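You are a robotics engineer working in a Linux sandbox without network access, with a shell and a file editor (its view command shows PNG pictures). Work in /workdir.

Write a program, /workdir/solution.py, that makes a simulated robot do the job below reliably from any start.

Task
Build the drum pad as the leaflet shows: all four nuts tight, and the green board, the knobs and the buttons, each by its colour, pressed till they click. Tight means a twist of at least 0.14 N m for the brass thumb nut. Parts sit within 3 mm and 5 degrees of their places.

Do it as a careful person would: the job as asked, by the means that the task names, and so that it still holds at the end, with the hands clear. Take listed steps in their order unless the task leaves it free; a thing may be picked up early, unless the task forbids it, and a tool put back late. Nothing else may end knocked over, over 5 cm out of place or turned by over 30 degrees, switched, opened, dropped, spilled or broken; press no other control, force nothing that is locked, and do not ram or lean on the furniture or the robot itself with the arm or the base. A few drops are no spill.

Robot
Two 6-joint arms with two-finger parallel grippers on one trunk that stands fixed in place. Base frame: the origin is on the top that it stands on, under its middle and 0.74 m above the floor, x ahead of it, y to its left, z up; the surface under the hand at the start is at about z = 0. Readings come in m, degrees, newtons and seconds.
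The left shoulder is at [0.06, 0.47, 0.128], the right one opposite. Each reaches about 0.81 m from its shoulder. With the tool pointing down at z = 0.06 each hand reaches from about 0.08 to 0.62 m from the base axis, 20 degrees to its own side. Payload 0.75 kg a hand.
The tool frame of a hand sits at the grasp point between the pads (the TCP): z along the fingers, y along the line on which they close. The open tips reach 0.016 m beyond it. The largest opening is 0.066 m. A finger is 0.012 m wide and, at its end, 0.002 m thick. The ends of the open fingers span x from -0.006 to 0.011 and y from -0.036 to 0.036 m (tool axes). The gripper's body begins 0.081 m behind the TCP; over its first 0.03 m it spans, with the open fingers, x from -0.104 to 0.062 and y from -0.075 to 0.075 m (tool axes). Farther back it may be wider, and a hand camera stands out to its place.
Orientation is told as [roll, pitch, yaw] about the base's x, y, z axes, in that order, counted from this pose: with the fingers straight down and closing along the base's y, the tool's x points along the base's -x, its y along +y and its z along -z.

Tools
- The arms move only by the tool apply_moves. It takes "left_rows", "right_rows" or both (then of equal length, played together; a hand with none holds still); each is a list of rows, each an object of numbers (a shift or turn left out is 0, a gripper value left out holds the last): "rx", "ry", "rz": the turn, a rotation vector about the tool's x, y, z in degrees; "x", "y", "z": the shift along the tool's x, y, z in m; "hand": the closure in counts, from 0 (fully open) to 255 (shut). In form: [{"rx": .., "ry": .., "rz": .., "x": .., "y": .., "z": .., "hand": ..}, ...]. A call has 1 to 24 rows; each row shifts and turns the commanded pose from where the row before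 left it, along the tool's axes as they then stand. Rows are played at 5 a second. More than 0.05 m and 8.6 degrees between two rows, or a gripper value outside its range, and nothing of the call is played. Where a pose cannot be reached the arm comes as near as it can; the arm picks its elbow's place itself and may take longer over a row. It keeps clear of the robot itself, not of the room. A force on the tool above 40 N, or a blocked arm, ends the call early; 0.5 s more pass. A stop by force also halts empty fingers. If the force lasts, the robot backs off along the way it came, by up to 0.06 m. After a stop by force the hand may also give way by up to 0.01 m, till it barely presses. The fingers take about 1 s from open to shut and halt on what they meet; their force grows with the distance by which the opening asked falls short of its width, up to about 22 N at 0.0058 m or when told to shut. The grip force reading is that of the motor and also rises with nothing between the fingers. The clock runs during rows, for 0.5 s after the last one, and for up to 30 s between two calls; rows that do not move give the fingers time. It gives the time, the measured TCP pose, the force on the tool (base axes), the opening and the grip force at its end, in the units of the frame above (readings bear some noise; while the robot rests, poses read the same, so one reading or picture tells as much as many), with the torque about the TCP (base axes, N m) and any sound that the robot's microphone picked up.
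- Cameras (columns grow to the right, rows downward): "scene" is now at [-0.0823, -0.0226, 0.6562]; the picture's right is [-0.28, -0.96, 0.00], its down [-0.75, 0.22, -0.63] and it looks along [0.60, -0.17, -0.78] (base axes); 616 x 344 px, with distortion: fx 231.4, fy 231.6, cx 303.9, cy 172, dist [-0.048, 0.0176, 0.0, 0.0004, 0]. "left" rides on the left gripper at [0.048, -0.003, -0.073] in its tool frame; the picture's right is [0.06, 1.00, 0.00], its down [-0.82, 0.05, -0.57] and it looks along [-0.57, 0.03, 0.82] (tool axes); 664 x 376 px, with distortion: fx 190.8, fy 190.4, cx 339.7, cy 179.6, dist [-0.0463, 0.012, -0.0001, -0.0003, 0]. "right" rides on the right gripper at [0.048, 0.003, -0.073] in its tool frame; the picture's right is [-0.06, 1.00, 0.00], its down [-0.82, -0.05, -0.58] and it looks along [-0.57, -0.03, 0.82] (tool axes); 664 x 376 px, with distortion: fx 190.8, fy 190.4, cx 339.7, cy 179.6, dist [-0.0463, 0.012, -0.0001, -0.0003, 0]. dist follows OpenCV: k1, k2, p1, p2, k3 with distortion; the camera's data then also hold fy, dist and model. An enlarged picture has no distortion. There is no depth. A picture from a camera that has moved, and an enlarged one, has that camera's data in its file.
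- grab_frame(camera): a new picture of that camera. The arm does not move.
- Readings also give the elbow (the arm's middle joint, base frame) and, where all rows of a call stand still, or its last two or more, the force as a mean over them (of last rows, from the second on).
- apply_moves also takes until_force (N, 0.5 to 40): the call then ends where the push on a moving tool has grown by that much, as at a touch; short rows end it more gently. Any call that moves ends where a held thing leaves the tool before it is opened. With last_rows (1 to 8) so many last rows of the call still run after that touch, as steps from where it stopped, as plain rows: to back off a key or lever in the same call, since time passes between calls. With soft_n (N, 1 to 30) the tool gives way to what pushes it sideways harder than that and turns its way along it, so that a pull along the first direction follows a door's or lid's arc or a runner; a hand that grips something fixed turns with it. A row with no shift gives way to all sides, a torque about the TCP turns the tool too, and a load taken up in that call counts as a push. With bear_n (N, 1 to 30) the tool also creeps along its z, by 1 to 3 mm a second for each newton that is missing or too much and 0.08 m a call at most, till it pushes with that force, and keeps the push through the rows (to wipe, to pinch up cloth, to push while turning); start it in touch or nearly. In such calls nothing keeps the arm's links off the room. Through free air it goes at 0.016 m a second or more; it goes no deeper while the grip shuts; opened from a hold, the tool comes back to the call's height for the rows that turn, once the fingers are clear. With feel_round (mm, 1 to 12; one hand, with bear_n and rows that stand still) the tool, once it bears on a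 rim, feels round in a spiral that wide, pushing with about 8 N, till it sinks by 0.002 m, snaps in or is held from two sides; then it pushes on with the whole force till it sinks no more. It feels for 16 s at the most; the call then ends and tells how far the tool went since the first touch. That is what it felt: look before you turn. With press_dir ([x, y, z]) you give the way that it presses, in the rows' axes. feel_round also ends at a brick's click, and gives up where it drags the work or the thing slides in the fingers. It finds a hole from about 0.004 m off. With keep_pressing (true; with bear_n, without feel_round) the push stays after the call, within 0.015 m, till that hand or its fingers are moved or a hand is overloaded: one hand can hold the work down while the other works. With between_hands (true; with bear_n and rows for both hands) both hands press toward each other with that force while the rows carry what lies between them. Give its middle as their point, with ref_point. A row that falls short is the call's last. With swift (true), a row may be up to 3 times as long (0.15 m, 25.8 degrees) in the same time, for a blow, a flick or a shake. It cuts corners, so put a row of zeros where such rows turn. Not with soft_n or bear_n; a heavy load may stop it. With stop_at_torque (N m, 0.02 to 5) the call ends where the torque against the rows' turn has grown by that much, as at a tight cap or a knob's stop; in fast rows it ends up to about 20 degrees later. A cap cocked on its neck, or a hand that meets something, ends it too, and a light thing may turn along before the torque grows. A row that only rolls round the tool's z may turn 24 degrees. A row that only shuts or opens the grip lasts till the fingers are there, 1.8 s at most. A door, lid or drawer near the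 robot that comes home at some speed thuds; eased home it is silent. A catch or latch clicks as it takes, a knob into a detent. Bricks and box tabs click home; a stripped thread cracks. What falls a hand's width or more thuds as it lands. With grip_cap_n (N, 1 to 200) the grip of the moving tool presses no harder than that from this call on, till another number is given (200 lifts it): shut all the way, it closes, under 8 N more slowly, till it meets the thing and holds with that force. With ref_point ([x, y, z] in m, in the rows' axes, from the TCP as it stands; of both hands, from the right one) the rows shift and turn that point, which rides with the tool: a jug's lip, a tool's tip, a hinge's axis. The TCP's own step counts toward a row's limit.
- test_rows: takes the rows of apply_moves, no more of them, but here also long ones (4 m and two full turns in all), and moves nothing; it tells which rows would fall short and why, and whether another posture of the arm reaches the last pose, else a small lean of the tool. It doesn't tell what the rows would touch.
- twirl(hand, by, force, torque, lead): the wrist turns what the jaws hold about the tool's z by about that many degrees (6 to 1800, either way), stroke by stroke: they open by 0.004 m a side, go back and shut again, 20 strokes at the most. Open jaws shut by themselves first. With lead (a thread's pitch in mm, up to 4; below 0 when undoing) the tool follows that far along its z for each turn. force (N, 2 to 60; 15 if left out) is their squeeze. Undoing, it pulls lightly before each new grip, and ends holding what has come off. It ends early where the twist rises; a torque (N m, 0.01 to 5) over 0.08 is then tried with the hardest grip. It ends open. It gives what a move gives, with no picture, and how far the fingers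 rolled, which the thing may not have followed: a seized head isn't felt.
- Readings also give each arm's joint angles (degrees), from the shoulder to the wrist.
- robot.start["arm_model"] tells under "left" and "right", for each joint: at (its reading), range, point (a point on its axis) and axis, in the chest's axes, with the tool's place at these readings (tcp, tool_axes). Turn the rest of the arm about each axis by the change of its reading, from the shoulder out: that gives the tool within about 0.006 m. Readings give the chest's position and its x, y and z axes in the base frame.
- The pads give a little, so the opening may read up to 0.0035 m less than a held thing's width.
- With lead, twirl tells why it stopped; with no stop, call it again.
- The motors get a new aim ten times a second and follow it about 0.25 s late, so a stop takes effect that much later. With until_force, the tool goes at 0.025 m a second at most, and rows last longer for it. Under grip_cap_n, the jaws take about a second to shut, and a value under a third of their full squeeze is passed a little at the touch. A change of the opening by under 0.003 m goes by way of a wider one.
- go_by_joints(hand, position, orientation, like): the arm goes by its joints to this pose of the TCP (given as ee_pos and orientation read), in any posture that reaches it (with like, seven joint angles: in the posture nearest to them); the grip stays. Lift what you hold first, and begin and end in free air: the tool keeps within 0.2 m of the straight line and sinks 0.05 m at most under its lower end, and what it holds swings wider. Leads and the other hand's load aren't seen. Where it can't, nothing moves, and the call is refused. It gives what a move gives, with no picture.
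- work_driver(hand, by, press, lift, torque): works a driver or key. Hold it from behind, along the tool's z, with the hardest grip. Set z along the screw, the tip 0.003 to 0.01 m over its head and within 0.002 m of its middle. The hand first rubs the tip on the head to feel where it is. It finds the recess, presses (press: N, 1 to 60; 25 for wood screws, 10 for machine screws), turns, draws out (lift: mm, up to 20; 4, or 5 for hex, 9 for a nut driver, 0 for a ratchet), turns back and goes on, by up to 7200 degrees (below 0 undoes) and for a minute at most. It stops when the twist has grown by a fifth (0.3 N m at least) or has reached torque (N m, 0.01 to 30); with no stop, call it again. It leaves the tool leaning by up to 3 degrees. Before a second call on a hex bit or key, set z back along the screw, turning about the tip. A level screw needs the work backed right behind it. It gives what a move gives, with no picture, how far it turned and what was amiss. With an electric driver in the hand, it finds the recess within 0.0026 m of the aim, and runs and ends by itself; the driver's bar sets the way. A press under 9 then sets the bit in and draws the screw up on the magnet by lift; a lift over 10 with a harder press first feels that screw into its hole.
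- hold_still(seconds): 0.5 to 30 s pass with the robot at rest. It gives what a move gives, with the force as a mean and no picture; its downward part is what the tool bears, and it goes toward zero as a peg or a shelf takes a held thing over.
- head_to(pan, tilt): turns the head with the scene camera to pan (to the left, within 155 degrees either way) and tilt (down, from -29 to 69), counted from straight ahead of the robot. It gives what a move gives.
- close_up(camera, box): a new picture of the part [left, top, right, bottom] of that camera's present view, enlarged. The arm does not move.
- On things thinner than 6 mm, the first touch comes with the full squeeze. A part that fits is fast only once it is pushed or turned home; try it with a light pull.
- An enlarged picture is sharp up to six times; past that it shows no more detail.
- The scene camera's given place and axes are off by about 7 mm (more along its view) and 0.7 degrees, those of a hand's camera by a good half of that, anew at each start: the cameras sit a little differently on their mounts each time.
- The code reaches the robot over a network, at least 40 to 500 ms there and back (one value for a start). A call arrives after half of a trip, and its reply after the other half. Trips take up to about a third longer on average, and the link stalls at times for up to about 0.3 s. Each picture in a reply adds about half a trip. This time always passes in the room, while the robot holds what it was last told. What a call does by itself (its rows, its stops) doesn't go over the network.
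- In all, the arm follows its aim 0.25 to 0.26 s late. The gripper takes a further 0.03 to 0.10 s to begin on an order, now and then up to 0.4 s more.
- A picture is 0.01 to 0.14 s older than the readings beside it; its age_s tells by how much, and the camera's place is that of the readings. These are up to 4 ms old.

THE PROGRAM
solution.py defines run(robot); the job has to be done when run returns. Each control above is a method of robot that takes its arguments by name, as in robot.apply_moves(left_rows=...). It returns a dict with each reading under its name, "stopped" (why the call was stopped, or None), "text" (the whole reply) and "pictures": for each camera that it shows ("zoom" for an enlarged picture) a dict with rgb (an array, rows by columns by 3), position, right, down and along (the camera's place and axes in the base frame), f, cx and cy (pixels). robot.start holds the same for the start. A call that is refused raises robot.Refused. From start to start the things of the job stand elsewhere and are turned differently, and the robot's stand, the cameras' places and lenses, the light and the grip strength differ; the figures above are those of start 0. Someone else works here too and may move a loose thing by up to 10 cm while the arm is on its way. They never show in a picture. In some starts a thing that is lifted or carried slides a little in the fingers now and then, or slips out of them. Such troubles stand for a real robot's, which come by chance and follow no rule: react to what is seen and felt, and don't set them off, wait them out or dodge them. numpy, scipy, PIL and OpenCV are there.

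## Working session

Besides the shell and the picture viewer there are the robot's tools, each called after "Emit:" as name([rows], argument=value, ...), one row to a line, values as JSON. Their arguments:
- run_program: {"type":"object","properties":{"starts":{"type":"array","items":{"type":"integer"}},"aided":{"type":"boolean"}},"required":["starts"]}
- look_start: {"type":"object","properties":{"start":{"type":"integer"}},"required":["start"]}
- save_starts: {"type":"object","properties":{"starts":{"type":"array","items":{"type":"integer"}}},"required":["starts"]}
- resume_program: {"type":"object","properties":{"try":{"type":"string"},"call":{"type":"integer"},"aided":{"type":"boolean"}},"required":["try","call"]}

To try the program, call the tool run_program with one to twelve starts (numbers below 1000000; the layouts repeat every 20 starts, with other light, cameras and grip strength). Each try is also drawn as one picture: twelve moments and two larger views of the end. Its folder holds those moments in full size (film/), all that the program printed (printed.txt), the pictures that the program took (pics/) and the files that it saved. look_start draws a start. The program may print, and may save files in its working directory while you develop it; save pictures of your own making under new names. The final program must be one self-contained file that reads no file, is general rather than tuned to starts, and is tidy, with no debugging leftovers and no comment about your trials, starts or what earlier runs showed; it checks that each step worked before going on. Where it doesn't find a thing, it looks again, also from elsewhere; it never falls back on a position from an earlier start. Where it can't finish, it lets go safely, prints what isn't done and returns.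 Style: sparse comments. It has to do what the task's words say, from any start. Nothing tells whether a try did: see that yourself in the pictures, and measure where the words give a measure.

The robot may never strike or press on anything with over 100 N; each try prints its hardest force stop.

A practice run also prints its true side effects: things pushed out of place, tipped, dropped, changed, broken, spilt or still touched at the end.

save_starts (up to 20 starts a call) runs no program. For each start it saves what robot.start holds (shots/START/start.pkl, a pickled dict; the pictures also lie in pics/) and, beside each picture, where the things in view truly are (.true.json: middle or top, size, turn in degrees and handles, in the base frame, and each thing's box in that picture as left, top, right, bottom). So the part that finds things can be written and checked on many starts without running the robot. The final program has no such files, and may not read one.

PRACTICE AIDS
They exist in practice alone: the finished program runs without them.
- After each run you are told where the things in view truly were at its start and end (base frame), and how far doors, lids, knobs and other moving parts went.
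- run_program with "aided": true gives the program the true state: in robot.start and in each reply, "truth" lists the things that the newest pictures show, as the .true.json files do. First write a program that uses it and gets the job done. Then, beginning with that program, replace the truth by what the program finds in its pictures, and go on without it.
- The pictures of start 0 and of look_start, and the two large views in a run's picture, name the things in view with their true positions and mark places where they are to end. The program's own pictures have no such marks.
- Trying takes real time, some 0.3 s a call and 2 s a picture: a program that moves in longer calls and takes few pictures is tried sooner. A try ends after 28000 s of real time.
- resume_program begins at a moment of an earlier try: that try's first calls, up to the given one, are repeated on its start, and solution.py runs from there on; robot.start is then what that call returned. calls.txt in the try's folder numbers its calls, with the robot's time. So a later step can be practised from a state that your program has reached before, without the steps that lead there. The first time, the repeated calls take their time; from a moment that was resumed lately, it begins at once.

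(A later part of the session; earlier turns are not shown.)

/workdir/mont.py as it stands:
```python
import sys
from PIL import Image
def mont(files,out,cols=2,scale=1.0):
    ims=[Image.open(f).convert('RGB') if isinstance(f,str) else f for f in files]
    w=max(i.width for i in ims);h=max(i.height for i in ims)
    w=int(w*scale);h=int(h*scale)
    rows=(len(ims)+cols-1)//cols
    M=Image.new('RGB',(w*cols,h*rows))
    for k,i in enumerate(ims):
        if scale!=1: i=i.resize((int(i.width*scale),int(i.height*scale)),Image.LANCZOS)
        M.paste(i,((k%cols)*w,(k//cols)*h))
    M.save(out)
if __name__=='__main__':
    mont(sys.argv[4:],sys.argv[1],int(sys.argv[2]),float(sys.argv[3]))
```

View /workdir/tmp/a.png

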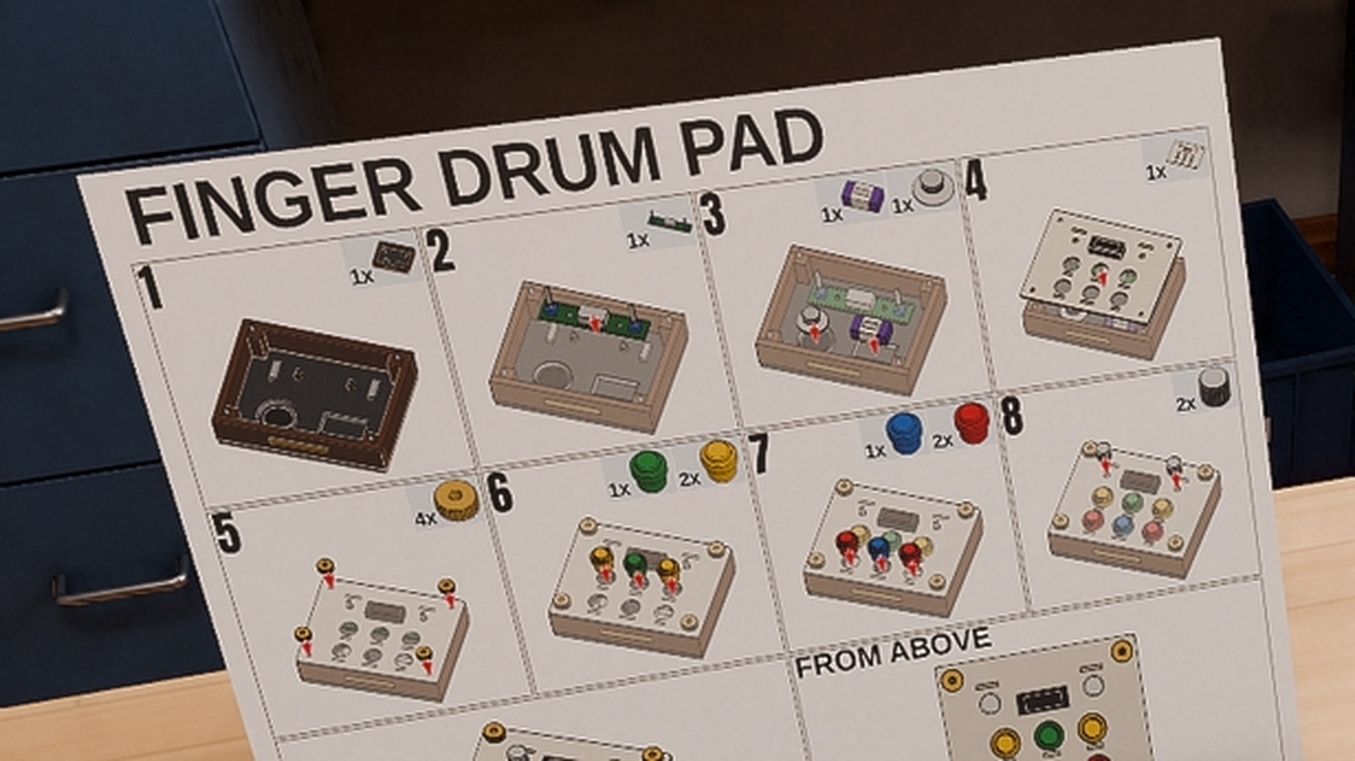

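View /workdir/tmp/b.png

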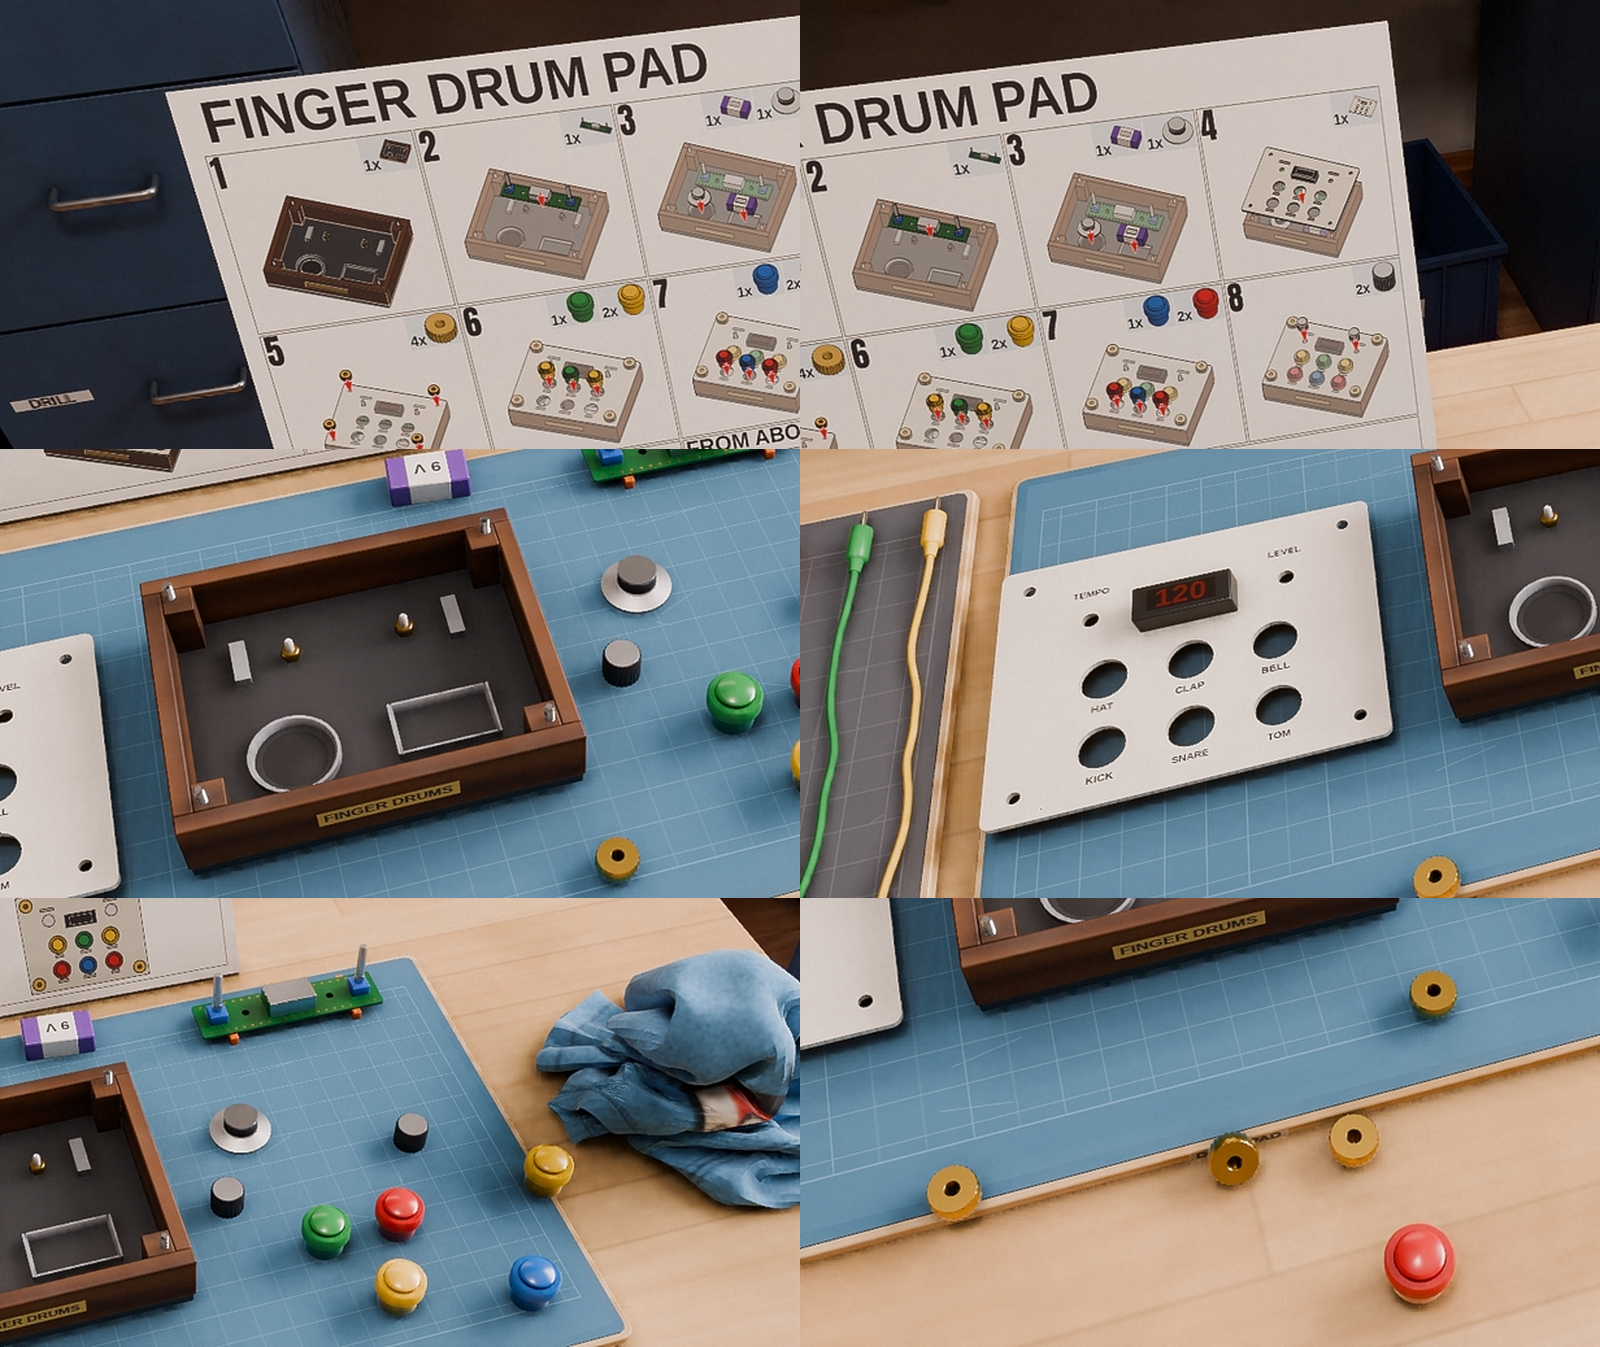

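```bash
cd /workdir; cat > tmp/l.py <<'EOF'
import pickle,json,numpy as np
from PIL import Image
import sys; sys.path.insert(0,'.')
from mont import mont
ims=[]
for s in range(20):
    d=pickle.load(open(f'shots/{s}/start.pkl','rb'))
    T=json.load(open(f'shots/{s}/pics/000_scene.true.json'))['things']
    print(s,len(T),d['left_ee_pos'],d['right_ee_pos'],d['head pan, tilt'],d['pictures']['scene']['position'],d['chest position'],d['pictures']['scene']['f'])
    print('   ',' '.join(f"{t['name'].split()[0][:3]}{t['name'].split()[-1][:3]}({t['centre'][0]*1e3:.0f},{t['centre'][1]*1e3:.0f},{t['centre'][2]*1e3:.0f}"+(f",y{t['yaw']:.0f}" if t['size'][0]>.045 else '')+(f",T{t['tilt']}" if t['tilt'] else '')+")" for t in T))
    ims.append(Image.fromarray(d['pictures']['scene']['rgb'][40:300,100:500]))
mont(ims,'tmp/a.png',4)
EOF
python tmp/l.py
```

```text
0 16 [0.3946, 0.4716, 0.2018] [0.291, -0.3011, 0.3378] [-16.2, 51.2] [-0.0823 -0.0226  0.6562] [0.0002, -0.0001, 0.128] 231.4
    blobat(540,-119,17,y85) smalou(430,-215,17) toppla(390,182,29,y-90) encboa(525,-280,38,y-90) branut(226,70,16) branut(213,-46,10,T53) branut(206,-98,7) branut(260,-151,16) yelbut(280,-264,23) grebut(329,-236,23) yelbut(335,-385,23) redbut(329,-283,23) blubut(261,-340,23) redbut(143,-109,14) enckno(375,-189,18) enckno(392,-318,18)
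1 16 [0.3963, 0.469, 0.2907] [0.3104, -0.2808, 0.2972] [10.9, 60.0] [-0.0905  0.0134  0.6445] [0.0001, 0.0001, 0.1279] 251.6
    blobat(340,-256,17,y164) smalou(480,-89,17) toppla(340,282,29,y-90) encboa(511,-220,34,y-31,T20) branut(221,118,16) branut(124,45,7) branut(212,22,16) branut(143,-30,7) yelbut(210,-150,23) grebut(300,-134,23) yelbut(279,-251,23) redbut(279,-183,23) blubut(233,-272,23) redbut(89,-128,14) enckno(371,-98,18) enckno(326,-199,18)
2 16 [0.3945, 0.4685, 0.2018] [0.3087, -0.3542, 0.3572] [-1.2, 52.1] [-0.08   -0.0017  0.6548] [0.0, 0.0001, 0.1281] 257.8
    blobat(577,-211,8,y-179) smalou(407,-94,17) toppla(340,282,29,y-90) encboa(475,-180,38,y-90) branut(128,128,7) branut(141,48,7) branut(226,0,16) branut(209,-63,16) yelbut(198,-222,23) grebut(285,-84,23) yelbut(279,-251,23) redbut(279,-183,23) blubut(209,-285,23) redbut(124,-160,14,T180) enckno(343,-125,18) enckno(362,-212,18)
3 16 [0.288, 0.0051, 0.2298] [0.3622, -0.3507, 0.2712] [9.6, 56.9] [-0.0865  0.0123  0.6484] [0.0002, -0.0001, 0.128] 261.1
    blobat(100,-176,8,y74) smalou(405,-318,17) toppla(390,232,29,y-90) encboa(507,-217,38,y87) branut(169,50,7) branut(262,28,16) branut(162,7,7) branut(188,-88,7,T180) yelbut(259,-217,23) grebut(315,-173,23) yelbut(329,-301,23) redbut(329,-233,23) blubut(268,-283,23) redbut(245,-155,23) enckno(430,-147,18) enckno(432,-209,18)
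4 16 [0.397, 0.4709, 0.3059] [0.3652, -0.4702, 0.3123] [-22.4, 63.7] [-0.099  -0.0251  0.6401] [-0.0, -0.0002, 0.1279] 282.9
    blobat(370,-238,17,y6) smalou(164,-96,17) toppla(290,182,29,y-90) encboa(425,-280,38,y-90) branut(173,51,16) branut(131,-16,16) branut(69,-58,7) branut(91,-164,7) yelbut(181,-264,23) grebut(211,-191,23) yelbut(229,-351,23) redbut(229,-283,23) blubut(28,-312,14) redbut(82,-250,14) enckno(318,-207,18) enckno(293,-295,18)
5 16 [0.3947, 0.4692, 0.2251] [0.3147, -0.3155, 0.2331] [-4.2, 54.7] [-0.0831 -0.0056  0.6513] [0.0001, 0.0001, 0.128] 266.8
    blobat(523,-263,12,y-89,T25) smalou(407,-223,17) toppla(340,282,29,y-90) encboa(475,-180,38,y-90) branut(181,139,16) branut(195,92,16) branut(107,24,7) branut(155,-116,7) yelbut(175,-185,23) grebut(279,-115,23) yelbut(265,-259,23) redbut(280,-171,23) blubut(116,-225,14,T180) redbut(215,-115,23) enckno(343,-125,18) enckno(340,-213,18)
6 16 [0.2876, 0.0166, 0.2296] [0.2976, -0.2935, 0.2749] [-7.9, 56.0] [-0.085  -0.0104  0.6496] [0.0, -0.0001, 0.128] 288.2
    blobat(337,-262,17,y-9) smalou(414,-104,17) toppla(340,282,29,y-90) encboa(475,-180,38,y-90) branut(192,140,16) branut(157,91,11,T90) branut(101,35,7) branut(140,-80,7) yelbut(175,-202,23) grebut(279,-115,23) yelbut(279,-251,23) redbut(296,-183,23) blubut(256,-373,14,T79) redbut(116,-165,14) enckno(348,-144,18) enckno(355,-188,18)
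7 16 [0.2876, 0.0148, 0.2291] [0.2811, -0.3103, 0.347] [16.1, 52.3] [-0.0833  0.0221  0.6546] [0.0, -0.0, 0.128] 240.2
    blobat(158,-135,14,y11,T15) smalou(430,-288,17) toppla(340,282,29,y-90) encboa(533,-230,28,y35,T6) branut(213,154,16) branut(171,57,16) branut(182,17,16) branut(212,-34,16) yelbut(226,-184,23) grebut(279,-115,23) yelbut(294,-263,23) redbut(302,-168,23) blubut(237,-272,23) redbut(198,-80,23) enckno(372,-110,18) enckno(357,-155,18)
8 16 [0.2864, 0.0259, 0.2292] [0.3752, -0.3421, 0.2324] [-1.6, 61.1] [-0.0907 -0.0019  0.6431] [0.0002, 0.0, 0.1279] 217.9
    blobat(404,-104,17,y-96) smalou(462,-38,17) toppla(340,282,29,y-90) encboa(473,-211,37,y84,T5) branut(128,137,7) branut(113,61,7) branut(186,14,16) branut(206,-57,16) yelbut(229,-176,23) grebut(279,-115,23) yelbut(279,-251,23) redbut(279,-183,23) blubut(180,-286,23) redbut(117,-174,14) enckno(304,-75,18) enckno(343,-195,18)
9 16 [0.3958, 0.469, 0.2531] [0.3083, -0.2821, 0.2596] [10.5, 61.7] [-0.0926  0.0125  0.6424] [0.0001, -0.0001, 0.128] 267.7
    blobat(599,-213,8,y75) smalou(337,-271,17) toppla(340,282,29,y-90) encboa(449,-184,35,y67,T4) branut(155,166,7) branut(174,72,16) branut(150,-1,11,T90) branut(144,-89,7) yelbut(44,-199,14) grebut(281,-129,23) yelbut(279,-251,23) redbut(236,-215,23) blubut(60,-283,14) redbut(110,-192,14) enckno(351,-111,18) enckno(324,-192,18)
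10 16 [0.3962, 0.4686, 0.2825] [0.3933, -0.4186, 0.2893] [-9.6, 51.3] [-0.0803 -0.0135  0.656 ] [-0.0, 0.0, 0.1281] 301.9
    blobat(275,-304,17,y167) smalou(510,-116,17) toppla(390,182,29,y-90) encboa(486,-252,31,y157) branut(187,86,7) branut(200,29,7) branut(197,-64,7) branut(225,-126,16) yelbut(156,-227,14) grebut(329,-215,23) yelbut(353,-350,23) redbut(329,-283,23) blubut(102,-300,14) redbut(231,-184,23) enckno(380,-186,18) enckno(393,-295,18)
11 16 [0.3957, 0.4681, 0.2512] [0.3124, -0.4187, 0.2579] [-19.1, 51.9] [-0.0842 -0.0263  0.6552] [0.0, 0.0002, 0.128] 247.5
    blobat(383,-358,17,y37) smalou(463,-77,17) toppla(340,182,29,y-90) encboa(475,-280,38,y-90) branut(181,19,16) branut(83,-86,7) branut(145,-100,7) branut(103,-180,7) yelbut(55,-261,14) grebut(267,-226,23) yelbut(279,-351,23) redbut(203,-274,23) blubut(185,-347,23) redbut(181,-194,23) enckno(334,-221,18) enckno(361,-309,18)
12 16 [0.3965, 0.4716, 0.2905] [0.3527, -0.4329, 0.2973] [5.0, 60.8] [-0.0906  0.0061  0.6434] [0.0002, 0.0002, 0.128] 227.5
    blobat(411,-189,17,y-77) smalou(405,-88,17) toppla(340,282,29,y-90) encboa(475,-180,38,y-90) branut(139,127,7,T180) branut(141,-18,7) branut(195,5,16) branut(227,-60,16) yelbut(114,-210,14,T180) grebut(281,-95,23) yelbut(252,-230,23) redbut(279,-183,23) blubut(229,-333,14) redbut(182,-85,23) enckno(343,-125,18) enckno(324,-186,18)
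13 16 [0.3948, 0.4683, 0.2025] [0.3407, -0.3614, 0.3145] [7.9, 56.9] [-0.0862  0.0102  0.6483] [0.0001, 0.0002, 0.128] 261.4
    blobat(502,-286,17,y-151) smalou(397,-124,17) toppla(340,282,29,y-90) encboa(475,-180,38,y-90) branut(93,97,7) branut(180,82,16) branut(175,-11,16) branut(212,-34,16) yelbut(123,-160,14) grebut(279,-115,23) yelbut(256,-334,14,T180) redbut(275,-159,23) blubut(184,-287,23) redbut(83,-43,14) enckno(333,-92,18) enckno(304,-222,18)
14 16 [0.3952, 0.4687, 0.258] [0.4054, -0.3646, 0.2645] [-10.2, 54.7] [-0.0841 -0.0137  0.6513] [-0.0001, 0.0, 0.1281] 249.3
    blobat(364,-132,17,y-172) smalou(347,-260,17) toppla(340,282,29,y-90) encboa(491,-134,38,y86) branut(146,179,7) branut(211,32,16) branut(138,-80,7) branut(174,-31,16) yelbut(210,-230,23) grebut(289,-96,23) yelbut(272,-265,23) redbut(267,-169,23) blubut(111,-225,14) redbut(229,-83,23) enckno(370,-80,18) enckno(313,-169,18)
15 16 [0.3949, 0.4687, 0.225] [0.4094, -0.3708, 0.2324] [-15.0, 65.4] [-0.0986 -0.0165  0.6381] [-0.0, 0.0002, 0.1279] 217.8
    blobat(430,-240,17,y-91) smalou(153,-210,13,T15) toppla(340,282,29,y-90) encboa(475,-180,38,y-90) branut(224,166,16) branut(147,15,7) branut(199,-21,16) branut(74,68,7) yelbut(215,-183,23) grebut(243,-127,23) yelbut(298,-278,23) redbut(263,-209,23) blubut(203,-271,23) redbut(101,-120,14) enckno(315,-84,18) enckno(329,-173,18)
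16 16 [0.3959, 0.4715, 0.2682] [0.3399, -0.4899, 0.2742] [7.1, 55.6] [-0.0844  0.0094  0.6502] [0.0002, 0.0001, 0.1281] 292.1
    blobat(265,-304,17,y27) smalou(519,-27,17) toppla(390,232,29,y-90) encboa(515,-286,37,y-88,T6) branut(231,70,16) branut(179,110,7) branut(207,-21,11,T90) branut(208,-141,11,T90) yelbut(130,-226,14) grebut(335,-186,23) yelbut(329,-301,23) redbut(293,-254,23) blubut(282,-393,14) redbut(182,-210,14) enckno(393,-175,18) enckno(403,-211,18)
17 16 [0.3968, 0.4702, 0.301] [0.3209, -0.4728, 0.3079] [-16.0, 52.4] [-0.0833 -0.0219  0.6546] [-0.0001, 0.0, 0.128] 266.4
    blobat(374,-282,17,y179) smalou(545,-348,14,T22) toppla(390,232,29,y-90) encboa(525,-230,38,y-90) branut(229,103,16) branut(143,86,7) branut(191,-41,7) branut(105,-21,7) yelbut(189,-207,14) grebut(326,-187,23) yelbut(334,-356,14,T78) redbut(329,-233,23) blubut(108,-278,14) redbut(166,-151,14,T180) enckno(388,-136,18) enckno(393,-245,18)
18 16 [0.3954, 0.4697, 0.2479] [0.349, -0.3436, 0.2532] [0.8, 55.1] [-0.0834  0.001   0.6507] [0.0, -0.0, 0.1279] 276.5
    blobat(470,-102,17,y87) smalou(466,-1,17) toppla(340,232,29,y-90) encboa(475,-230,38,y-90) branut(99,89,7) branut(144,73,7) branut(148,-19,7) branut(177,-82,16) yelbut(118,-223,14,T180) grebut(250,-163,23) yelbut(279,-301,23) redbut(304,-254,23) blubut(122,-285,14,T180) redbut(118,-133,14,T180) enckno(344,-134,18) enckno(351,-232,18)
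19 16 [0.3962, 0.4703, 0.2699] [0.3335, -0.4083, 0.2756] [0.5, 55.9] [-0.0842  0.0007  0.6498] [0.0, 0.0001, 0.128] 247.8
    blobat(525,-338,17,y137) smalou(630,-272,8) toppla(390,232,29,y-90) encboa(525,-230,38,y-90) branut(202,133,7) branut(212,20,10,T48) branut(149,-1,7) branut(208,-29,7) yelbut(147,-234,14) grebut(352,-163,23) yelbut(281,-318,23) redbut(329,-233,23) blubut(248,-400,14) redbut(230,-199,23) enckno(411,-198,18) enckno(417,-272,18)
```

View /workdir/tmp/a.png

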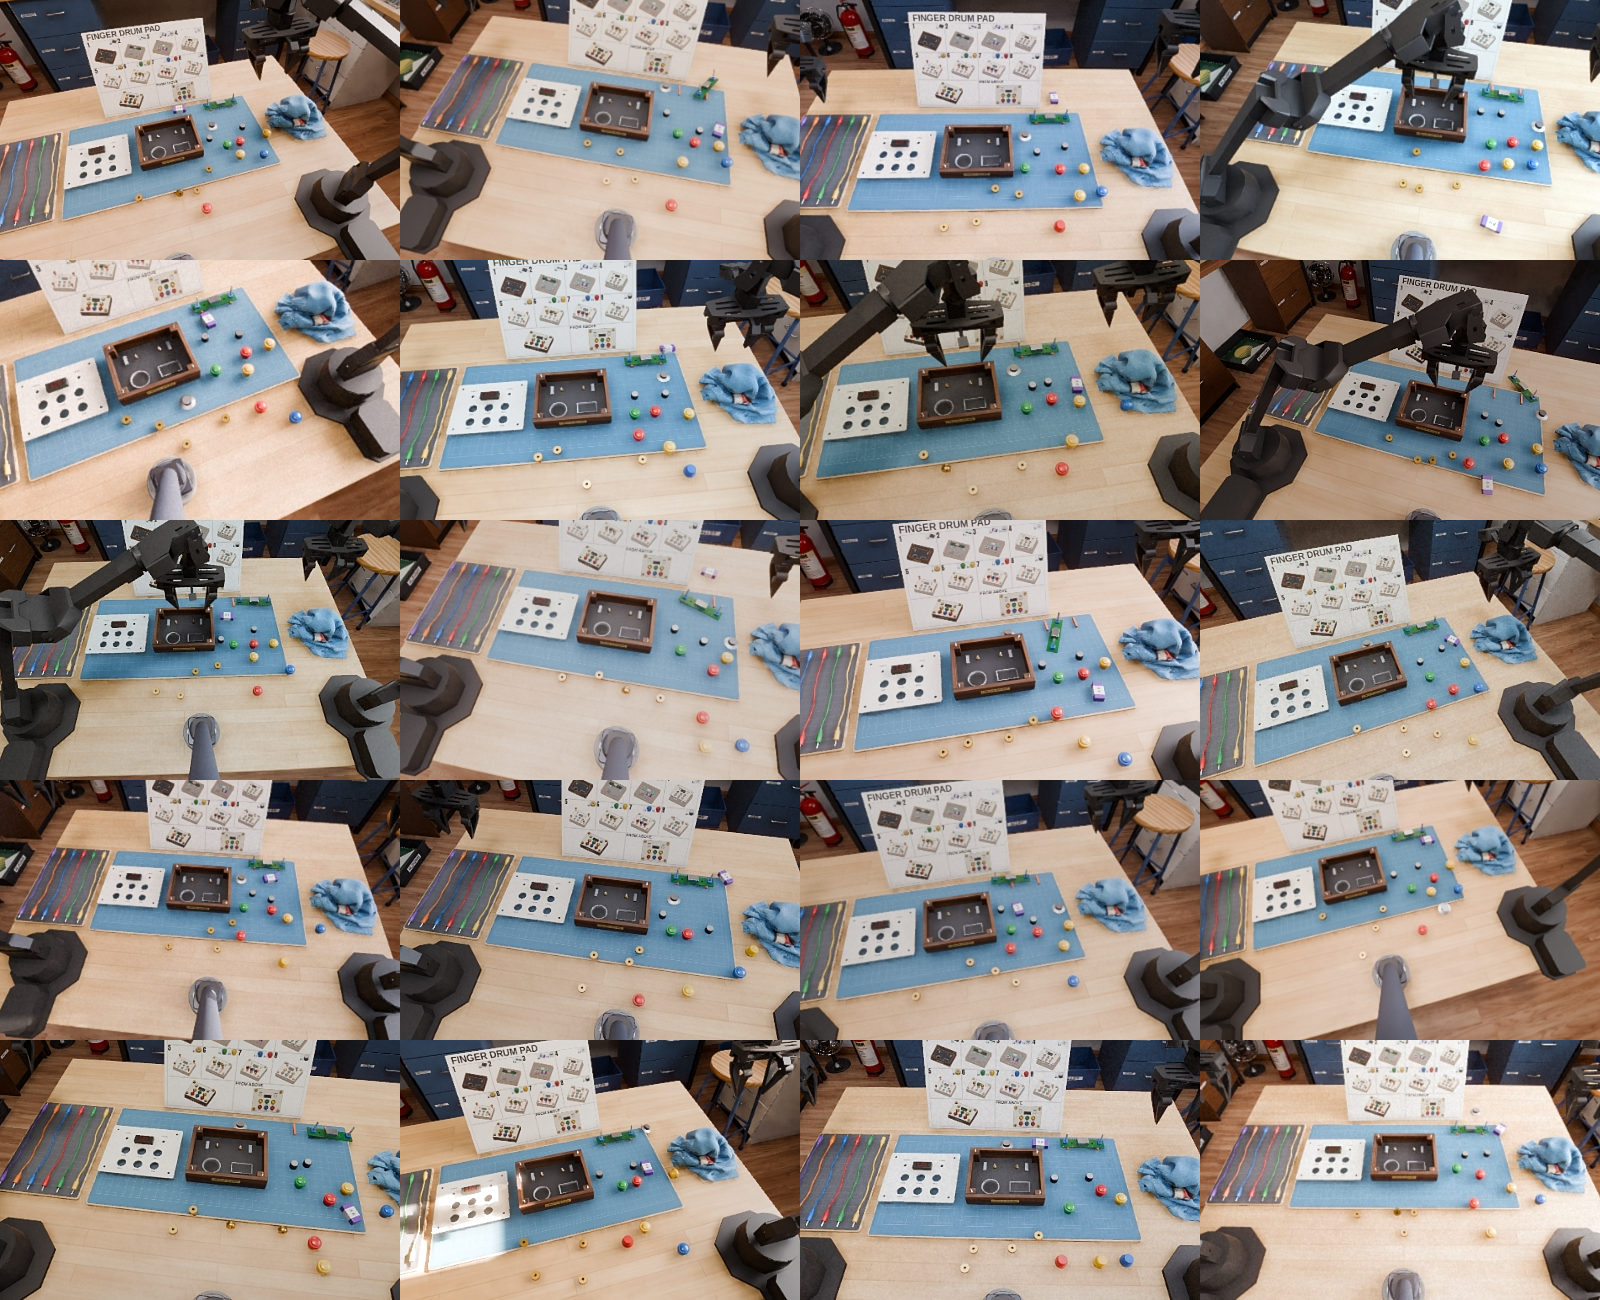

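```bash
cd /workdir; cat > solution.py <<'EOF'
import numpy as np, pickle, os, time, sys
from PIL import Image
from scipy.spatial.transform import Rotation as Rot
R0=np.diag([-1.,1,-1])
def pose(r,h):
    return np.array(r[h+'_ee_pos']),Rot.from_euler('xyz',r[h+'_orientation'],degrees=True).as_matrix()@R0
def run(robot):
    print(os.getcwd(),os.listdir('.'),os.path.exists('/workdir/mont.py'),[m for m in dir(robot) if m[0]!='_'])
    log=[]
    cmd={h:pose(robot.start,h) for h in('left','right')}
    def go(h,p,R,hand=None,step=.03,**kw):
        p0,Ra=cmd[h];p=np.array(p,float)
        rv=Rot.from_matrix(Ra.T@R).as_rotvec()
        n=max(1,int(np.ceil(max(np.linalg.norm(p-p0)/step,np.degrees(np.linalg.norm(rv))/7))))
        rows=[];Rc=Ra
        for i in range(n):
            d=Rc.T@(p-p0)/n;w=np.degrees(rv/n)
            row=dict(x=d[0],y=d[1],z=d[2],rx=w[0],ry=w[1],rz=w[2])
            if hand is not None: row['hand']=hand
            rows.append({k:float(v) for k,v in row.items()});Rc=Rc@Rot.from_rotvec(rv/n).as_matrix()
        t=time.time()
        r=robot.apply_moves(**{h+'_rows':rows},**kw)
        cmd[h]=(p,R)
        pm,Rm=pose(r,h)
        print(h,n,'t',r['t'],'cmd',np.round(p*1e3,1),'err',np.round((pm-p)*1e3,1),np.round(np.degrees(Rot.from_matrix(Rm@R.T).as_rotvec()),1),'F',r[h+'_force'],r[h+'_ft_torque'],r[h+'_gripper_width'],r['stopped'],list(r['pictures']),round(time.time()-t,2))
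        return r
    def pic(c,box=None):
        t=time.time()
        r=robot.grab_frame(camera=c) if box is None else robot.close_up(camera=c,box=box)
        print('pic',c,round(time.time()-t,2),list(r.keys()))
        log.append(r)
    r=go('right',[.35,-.1,.2],R0);print(r['text']);pic('right')
    r=go('right',[.35,-.1,.2],R0)
    r=go('right',[.35,-.1,.2],R0)
    r=go('right',[.39,-.05,.12],R0);pic('right');pic('scene')
    pic('right',[170,0,510,190])
    for i in range(1,7): go('right',[.39+.001*i,-.05,.12],R0)
    for i in range(5,-1,-1): go('right',[.39+.001*i,-.05,.12],R0)
    for i in range(1,7): go('right',[.39,-.05+.001*i,.12],R0)
    for i in range(5,-1,-1): go('right',[.39,-.05+.001*i,.12],R0)
    for i in range(1,7): go('right',[.39,-.05,.12+.001*i],R0)
    for i in range(5,-1,-1): go('right',[.39,-.05,.12+.001*i],R0)
    r=go('right',[.525,-.28,.11],R0);pic('right');pic('right',[210,30,470,190])
    r=go('right',[.33,-.26,.08],R0);pic('right');pic('right',[210,30,470,190])
    r=go('right',[.21,-.07,.06],R0);pic('right');pic('right',[210,30,470,190])
    r=go('right',[.41,-.21,.09],R0);pic('right');pic('right',[210,30,470,190])
    r=go('right',[.41,-.21,.09],R0,hand=255);pic('right');pic('right',[280,100,400,170])
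    r=go('left',[.39,.182,.11],R0);pic('left');pic('left',[170,0,510,190])
    pickle.dump(log,open('log.pkl','wb'))
EOF
```

```text
(no output)
```

Emit:
run_program(starts=[0])

```text
start 0: the program ran to its end; ended at 56 s after 62 calls; force stops 0; side effects: none; picture: runs/003_start0/film.png
truly, at the start (base frame, m): block battery middle [0.54, -0.119, 0.017], turned 85.0 degrees; small loudspeaker middle [0.43, -0.215, 0.017], turned 41.0 degrees; top plate middle [0.39, 0.182, 0.029], turned -90.0 degrees; encoder board middle [0.525, -0.28, 0.038], turned -90.0 degrees; brass thumb nut middle [0.226, 0.07, 0.016], turned -115.0 degrees; brass thumb nut middle [0.213, -0.046, 0.01], turned 124.0 degrees; brass thumb nut middle [0.206, -0.098, 0.007], turned 29.0 degrees; brass thumb nut middle [0.26, -0.151, 0.016], turned -90.0 degrees; yellow arcade button middle [0.28, -0.264, 0.023], turned 2.0 degrees; green arcade button middle [0.329, -0.236, 0.023], turned 130.0 degrees; yellow arcade button middle [0.335, -0.385, 0.023], turned -18.0 degrees; red arcade button middle [0.329, -0.283, 0.023], turned -90.0 degrees; blue arcade button middle [0.261, -0.34, 0.023], turned -135.0 degrees; red arcade button middle [0.143, -0.109, 0.014], turned 98.0 degrees; encoder knob middle [0.375, -0.189, 0.018], turned 14.0 degrees; encoder knob middle [0.392, -0.318, 0.018], turned -20.0 degrees
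truly, at the end (base frame, m): block battery middle [0.54, -0.119, 0.017], turned 85.0 degrees; small loudspeaker middle [0.43, -0.215, 0.017], turned 41.0 degrees; top plate middle [0.39, 0.182, 0.029], turned -90.0 degrees; encoder board middle [0.525, -0.28, 0.038], turned -90.0 degrees; brass thumb nut middle [0.226, 0.07, 0.016], turned -115.0 degrees; brass thumb nut middle [0.213, -0.046, 0.01], turned 124.0 degrees; brass thumb nut middle [0.206, -0.098, 0.007], turned 29.0 degrees; brass thumb nut middle [0.26, -0.151, 0.016], turned -90.0 degrees; yellow arcade button middle [0.28, -0.264, 0.023], turned 2.0 degrees; green arcade button middle [0.329, -0.236, 0.023], turned 130.0 degrees; yellow arcade button middle [0.335, -0.385, 0.023], turned -18.0 degrees; red arcade button middle [0.329, -0.283, 0.023], turned -90.0 degrees; blue arcade button middle [0.261, -0.34, 0.023], turned -135.0 degrees; red arcade button middle [0.143, -0.109, 0.014], turned 98.0 degrees; encoder knob middle [0.375, -0.189, 0.018], turned 14.0 degrees; encoder knob middle [0.392, -0.318, 0.018], turned -20.0 degrees
25.] err [ -0.9  -0.1 -12.6] [-1.6  1.  -0.2] F [-2.3, -4.2, -2.8] [0.04, 0.02, -0.02] 0.066 None [] 1.89
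right 1 t 35.3 cmd [390. -50. 124.] err [ -0.3   0.7 -11.6] [-1.4  0.8 -0.2] F [5.4, 7.6, -0.4] [-0.04, 0.09, 0.01] 0.066 None [] 1.03
right 1 t 36.2 cmd [390. -50. 123.] err [  0.    1.1 -10.6] [-1.3  0.7 -0.2] F [5.3, 7.2, -0.5] [-0.05, 0.09, -0.05] 0.066 None [] 0.94
right 1 t 37.1 cmd [390. -50. 122.] err [  0.2   1.3 -10.6] [-1.2  0.7 -0.2] F [8.1, 10.1, 1.5] [-0.07, 0.07, -0.02] 0.066 None [] 0.87
right 1 t 38.0 cmd [390. -50. 121.] err [  0.1   1.1 -10.6] [-1.2  0.7 -0.2] F [8.6, 10.2, 2.6] [-0.03, 0.04, 0.01] 0.066 None [] 1.2
right 1 t 38.8 cmd [390. -50. 120.] err [ 0.4  1.4 -9.6] [-1.1  0.6 -0.2] F [7.1, 9.2, 1.6] [-0.04, 0.06, -0.02] 0.066 None [] 1.09
right 9 t 41.3 cmd [ 525. -280.  110.] err [-1.2 -3.  -1. ] [-0.2  0.6 -0.2] F [-8.5, -3.6, -1.4] [-0.03, -0.06, -0.06] 0.066 None [] 3.97
pic right 1.39 ['stopped', 'text', 'taken', 'pictures']
pic right 1.32 ['stopped', 'text', '2.26 times; it has an f, cx and cy of its own', 'pictures']
right 7 t 43.9 cmd [ 330. -260.   80.] err [ 0.   0.5 -4.8] [-0.2  0.5  0. ] F [4.8, 2.9, -0.6] [0.05, 0.06, 0.04] 0.066 None [] 2.81
pic right 1.87 ['stopped', 'text', 'taken', 'pictures']
pic right 1.06 ['stopped', 'text', '2.26 times; it has an f, cx and cy of its own', 'pictures']
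right 8 t 46.8 cmd [210. -70.  60.] err [-0.4 -4.4 -3.5] [-0.6 -0.1  0.2] F [-3.1, -6.6, 1.0] [0.06, 0.01, 0.02] 0.066 None [] 3.24
pic right 1.35 ['stopped', 'text', 'taken', 'pictures']
pic right 1.06 ['stopped', 'text', '2.26 times; it has an f, cx and cy of its own', 'pictures']
right 9 t 49.8 cmd [ 410. -210.   90.] err [-1.6  0.3  0.1] [-0.2  0.4 -0.2] F [-5.8, -5.0, -0.8] [0.06, -0.01, -0.09] 0.066 None [] 2.65
pic right 1.82 ['stopped', 'text', 'taken', 'pictures']
pic right 0.96 ['stopped', 'text', '2.26 times; it has an f, cx and cy of its own', 'pictures']
right 1 t 52.0 cmd [ 410. -210.   90.] err [-0.3  0.6  0.5] [-0.3  0.2 -0.1] F [-2.7, -1.3, 0.6] [-0.01, 0.09, -0.04] 0.0 None [] 1.69
pic right 1.6 ['stopped', 'text', 'taken', 'pictures']
pic right 1.38 ['stopped', 'text', '5.29 times; it has an f, cx and cy of its own', 'pictures']
left 11 t 55.4 cmd [390. 182. 110.] err [-0.8  6.8 -0.3] [ 0.7  0.5 -0.2] F [-4.7, 4.7, -1.2] [-0.01, 0.11, -0.08] 0.066 None [] 3.34
pic left 1.99 ['stopped', 'text', 'taken', 'pictures']
pic left 1.14 ['stopped', 'text', '1.87 times; it has an f, cx and cy of its own', 'pictures']
```

```bash
cd /workdir; ls runs; cat runs/003*/printed.txt | cut -c1-220
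```

```text
002_start0
003_start0
/workdir/runs/003_start0 ['.link', 'solution.py', 'printed.txt', 'pics'] True ['Refused', 'start']
right 9 t 2.4 cmd [ 350. -100.  200.] err [-1.5 -3.9 -3.1] [-0.7  0.4 -0.1] F [-5.2, -7.5, -4.5] [-0.07, 0.12, 0.08] 0.066 None [] 3.03
t: 2.4
left_ee_pos: [0.3945, 0.4721, 0.2017]
left_orientation: [0.1, 1.1, 0.0]
left_force: [0.7, 0.8, 0.1]
left_ft_torque: [-0.04, 0.04, -0.05]
left_gripper_width: 0.066
left_grip_force: 0.1
left_joint angles: [-0.3, -3.7, 0.0, 99.4, -0.1, 85.5, -0.4]
left_elbow: [0.1, 0.47, 0.431]
right_ee_pos: [0.3485, -0.1039, 0.1969]
right_orientation: [-0.7, 0.4, -0.1]
right_force: [-5.2, -7.5, -4.5]
right_ft_torque: [-0.07, 0.12, 0.08]
right_gripper_width: 0.066
right_grip_force: 0.2
right_joint angles: [51.8, 22.4, 0.0, 65.0, -0.1, 93.5, 51.9]
right_elbow: [0.1651, -0.3369, 0.383]
right joints allow a turn about the tool's z of: [120.0, -220.0]
chest position: [0.0002, -0.0001, 0.128]
chest axes: [[1.0, 0.0, 0.0], [0.0, 1.0, 0.0], [0.0, 0.0, 1.0]]
head pan, tilt: [-16.2, 51.2]
pic right 2.17 ['stopped', 'text', 'taken', 'pictures']
right 1 t 3.6 cmd [ 350. -100.  200.] err [-0.9 -3.3 -3.5] [-0.6  0.3 -0.2] F [-4.7, -6.1, -1.9] [-0.03, 0.1, 0.12] 0.066 None [] 1.29
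right 1 t 4.5 cmd [ 350. -100.  200.] err [-0.8 -3.2 -3.4] [-0.6  0.3 -0.2] F [-4.1, -5.6, -2.9] [-0.04, 0.09, 0.07] 0.066 None [] 1.23
right 4 t 5.9 cmd [390. -50. 120.] err [-1.7 -3.7 -1.9] [-0.8  0.5 -0.2] F [-7.0, -9.5, -2.2] [-0.08, 0.1, -0.05] 0.066 None [] 2.09
pic right 2.01 ['stopped', 'text', 'taken', 'pictures']
pic scene 1.24 ['stopped', 'text', 'taken', 'pictures']
pic right 1.2 ['stopped', 'text', '1.87 times; it has an f, cx and cy of its own', 'pictures']
right 1 t 7.6 cmd [391. -50. 120.] err [-1.  -1.7 -1.1] [-0.6  0.3 -0.2] F [-8.3, -9.4, -2.5] [0.11, 0.0, -0.05] 0.066 None [] 1.23
right 1 t 8.5 cmd [392. -50. 120.] err [-1.1 -0.4 -1.9] [-0.6  0.3 -0.2] F [-7.6, -9.4, -2.1] [0.11, -0.03, -0.02] 0.066 None [] 1.09
right 1 t 9.4 cmd [393. -50. 120.] err [-1.7  0.  -1.8] [-0.7  0.3 -0.2] F [-7.7, -9.3, -1.6] [0.1, -0.03, -0.05] 0.066 None [] 1.04
right 1 t 10.3 cmd [394. -50. 120.] err [-2.3  0.2 -1.8] [-0.7  0.3 -0.2] F [-8.4, -9.6, -3.2] [0.08, -0.03, -0.04] 0.066 None [] 0.97
right 1 t 11.1 cmd [395. -50. 120.] err [-2.5  0.8 -1.4] [-0.7  0.3 -0.1] F [-8.0, -9.7, -2.9] [0.09, -0.01, -0.04] 0.066 None [] 1.13
right 1 t 12.0 cmd [396. -50. 120.] err [-2.7  1.4 -1. ] [-0.7  0.3 -0.1] F [-8.5, -9.3, -3.0] [0.06, 0.0, -0.02] 0.066 None [] 1.16
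right 1 t 12.9 cmd [395. -50. 120.] err [-1.5  1.4 -0.9] [-0.6  0.3 -0.1] F [-3.8, -4.6, -0.7] [-0.04, 0.07, -0.05] 0.066 None [] 1.84
right 1 t 13.8 cmd [394. -50. 120.] err [-0.3  1.6 -0.9] [-0.6  0.3 -0.2] F [-3.1, -3.1, 0.8] [-0.05, 0.09, -0.05] 0.066 None [] 1.08
right 1 t 14.7 cmd [393. -50. 120.] err [ 0.9  1.8 -1.5] [-0.5  0.2 -0.2] F [4.3, 4.3, 2.2] [-0.05, 0.09, -0.03] 0.066 None [] 1.09
right 1 t 15.6 cmd [392. -50. 120.] err [ 1.6  1.3 -3. ] [-0.6  0.3 -0.2] F [4.0, 5.1, 2.5] [-0.05, 0.05, 0.0] 0.066 None [] 1.34
right 1 t 16.5 cmd [391. -50. 120.] err [ 2.2  0.7 -6.9] [-0.8  0.4 -0.2] F [4.0, 4.9, 1.6] [0.0, 0.05, 0.02] 0.066 None [] 1.19
right 1 t 17.4 cmd [390. -50. 120.] err [ 3.1  0.7 -6.8] [-0.8  0.4 -0.2] F [6.0, 8.0, 1.1] [0.03, 0.01, -0.01] 0.066 None [] 1.12
right 1 t 18.3 cmd [390. -49. 120.] err [ 3.1 -0.4 -6.8] [-0.8  0.4 -0.2] F [1.9, 2.3, 0.0] [0.05, 0.02, 0.05] 0.066 None [] 1.66
right 1 t 19.2 cmd [390. -48. 120.] err [ 2.9 -1.5 -6.8] [-0.9  0.5 -0.2] F [-0.6, -2.0, -0.9] [0.07, -0.02, 0.1] 0.066 None [] 1.09
right 1 t 20.1 cmd [390. -47. 120.] err [ 3.1 -2.2 -4.6] [-0.8  0.4 -0.3] F [-6.2, -9.0, -2.7] [0.1, -0.01, 0.04] 0.066 None [] 1.03
right 1 t 20.9 cmd [390. -46. 120.] err [ 2.2 -2.7 -3.7] [-0.8  0.4 -0.3] F [-6.1, -8.2, -3.2] [0.04, -0.05, 0.05] 0.066 None [] 0.95
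right 1 t 21.8 cmd [390. -45. 120.] err [ 2.3 -3.1 -3.1] [-0.7  0.3 -0.3] F [-7.1, -9.8, -2.0] [0.09, -0.06, 0.06] 0.066 None [] 1.12
right 1 t 22.7 cmd [390. -44. 120.] err [ 1.6 -2.1 -2.4] [-0.7  0.3 -0.3] F [-7.2, -11.1, -2.9] [0.1, -0.01, 0.08] 0.066 None [] 1.22
right 1 t 23.6 cmd [390. -45. 120.] err [ 1.6 -1.2 -2.4] [-0.7  0.3 -0.3] F [-7.3, -10.1, -2.1] [0.07, -0.04, 0.02] 0.066 None [] 1.95
right 1 t 24.5 cmd [390. -46. 120.] err [ 1.7  0.1 -2.3] [-0.7  0.3 -0.3] F [-1.3, -0.5, -0.5] [-0.04, 0.09, 0.03] 0.066 None [] 0.97
right 1 t 25.4 cmd [390. -47. 120.] err [ 1.9  1.3 -3.2] [-0.6  0.2 -0.3] F [4.3, 5.4, 2.0] [-0.03, 0.06, -0.01] 0.066 None [] 0.92
right 1 t 26.3 cmd [390. -48. 120.] err [ 1.3  1.1 -6.7] [-0.8  0.4 -0.3] F [5.8, 8.0, 2.1] [-0.07, 0.06, -0.01] 0.066 None [] 1.07
right 1 t 27.1 cmd [390. -49. 120.] err [ 1.3  2.  -6.8] [-0.8  0.4 -0.3] F [4.8, 6.7, 1.3] [0.0, 0.07, 0.0] 0.066 None [] 1.11
right 1 t 28.2 cmd [390. -50. 120.] err [ 0.7  2.5 -9.4] [-1.   0.6 -0.3] F [6.3, 7.4, 1.2] [0.0, 0.01, -0.06] 0.066 None [] 1.32
right 1 t 29.1 cmd [390. -50. 121.] err [  0.2   2.  -11.3] [-1.2  0.7 -0.3] F [9.4, 10.5, 1.7] [0.03, 0.06, -0.06] 0.066 None [] 1.66
right 1 t 30.0 cmd [390. -50. 122.] err [  0.2   1.9 -12.2] [-1.2  0.7 -0.3] F [4.5, 6.5, -0.2] [0.06, -0.03, -0.01] 0.066 None [] 0.97
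right 1 t 30.9 cmd [390. -50. 123.] err [ -0.1   1.  -13.1] [-1.4  0.8 -0.3] F [4.1, 5.3, -0.9] [0.11, 0.01, -0.03] 0.066 None [] 1.14
right 1 t 31.8 cmd [390. -50. 124.] err [ -1.3  -0.2 -13.6] [-1.7  1.1 -0.3] F [-1.9, -1.4, -4.1] [0.05, -0.03, -0.09] 0.066 None [] 1.15
right 1 t 32.6 cmd [390. -50. 125.] err [ -1.2  -0.1 -14.2] [-1.7  1.  -0.3] F [0.4, 0.6, -2.4] [0.05, -0.01, -0.06] 0.066 None [] 0.99
right 1 t 33.5 cmd [390. -50. 126.] err [ -1.1  -0.3 -14. ] [-1.7  1.  -0.2] F [-1.1, -2.1, -3.6] [0.07, -0.05, -0.04] 0.066 None [] 0.96
right 1 t 34.4 cmd [390. -50. 125.] err [ -0.9  -0.1 -12.6] [-1.6  1.  -0.2] F [-2.3, -4.2, -2.8] [0.04, 0.02, -0.02] 0.066 None [] 1.89
right 1 t 35.3 cmd [390. -50. 124.] err [ -0.3   0.7 -11.6] [-1.4  0.8 -0.2] F [5.4, 7.6, -0.4] [-0.04, 0.09, 0.01] 0.066 None [] 1.03
right 1 t 36.2 cmd [390. -50. 123.] err [  0.    1.1 -10.6] [-1.3  0.7 -0.2] F [5.3, 7.2, -0.5] [-0.05, 0.09, -0.05] 0.066 None [] 0.94
right 1 t 37.1 cmd [390. -50. 122.] err [  0.2   1.3 -10.6] [-1.2  0.7 -0.2] F [8.1, 10.1, 1.5] [-0.07, 0.07, -0.02] 0.066 None [] 0.87
right 1 t 38.0 cmd [390. -50. 121.] err [  0.1   1.1 -10.6] [-1.2  0.7 -0.2] F [8.6, 10.2, 2.6] [-0.03, 0.04, 0.01] 0.066 None [] 1.2
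right 1 t 38.8 cmd [390. -50. 120.] err [ 0.4  1.4 -9.6] [-1.1  0.6 -0.2] F [7.1, 9.2, 1.6] [-0.04, 0.06, -0.02] 0.066 None [] 1.09
right 9 t 41.3 cmd [ 525. -280.  110.] err [-1.2 -3.  -1. ] [-0.2  0.6 -0.2] F [-8.5, -3.6, -1.4] [-0.03, -0.06, -0.06] 0.066 None [] 3.97
pic right 1.39 ['stopped', 'text', 'taken', 'pictures']
pic right 1.32 ['stopped', 'text', '2.26 times; it has an f, cx and cy of its own', 'pictures']
right 7 t 43.9 cmd [ 330. -260.   80.] err [ 0.   0.5 -4.8] [-0.2  0.5  0. ] F [4.8, 2.9, -0.6] [0.05, 0.06, 0.04] 0.066 None [] 2.81
pic right 1.87 ['stopped', 'text', 'taken', 'pictures']
pic right 1.06 ['stopped', 'text', '2.26 times; it has an f, cx and cy of its own', 'pictures']
right 8 t 46.8 cmd [210. -70.  60.] err [-0.4 -4.4 -3.5] [-0.6 -0.1  0.2] F [-3.1, -6.6, 1.0] [0.06, 0.01, 0.02] 0.066 None [] 3.24
pic right 1.35 ['stopped', 'text', 'taken', 'pictures']
pic right 1.06 ['stopped', 'text', '2.26 times; it has an f, cx and cy of its own', 'pictures']
right 9 t 49.8 cmd [ 410. -210.   90.] err [-1.6  0.3  0.1] [-0.2  0.4 -0.2] F [-5.8, -5.0, -0.8] [0.06, -0.01, -0.09] 0.066 None [] 2.65
pic right 1.82 ['stopped', 'text', 'taken', 'pictures']
pic right 0.96 ['stopped', 'text', '2.26 times; it has an f, cx and cy of its own', 'pictures']
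right 1 t 52.0 cmd [ 410. -210.   90.] err [-0.3  0.6  0.5] [-0.3  0.2 -0.1] F [-2.7, -1.3, 0.6] [-0.01, 0.09, -0.04] 0.0 None [] 1.69
pic right 1.6 ['stopped', 'text', 'taken', 'pictures']
pic right 1.38 ['stopped', 'text', '5.29 times; it has an f, cx and cy of its own', 'pictures']
left 11 t 55.4 cmd [390. 182. 110.] err [-0.8  6.8 -0.3] [ 0.7  0.5 -0.2] F [-4.7, 4.7, -1.2] [-0.01, 0.11, -0.08] 0.066 None [] 3.34
pic left 1.99 ['stopped', 'text', 'taken', 'pictures']
pic left 1.14 ['stopped', 'text', '1.87 times; it has an f, cx and cy of its own', 'pictures']
```

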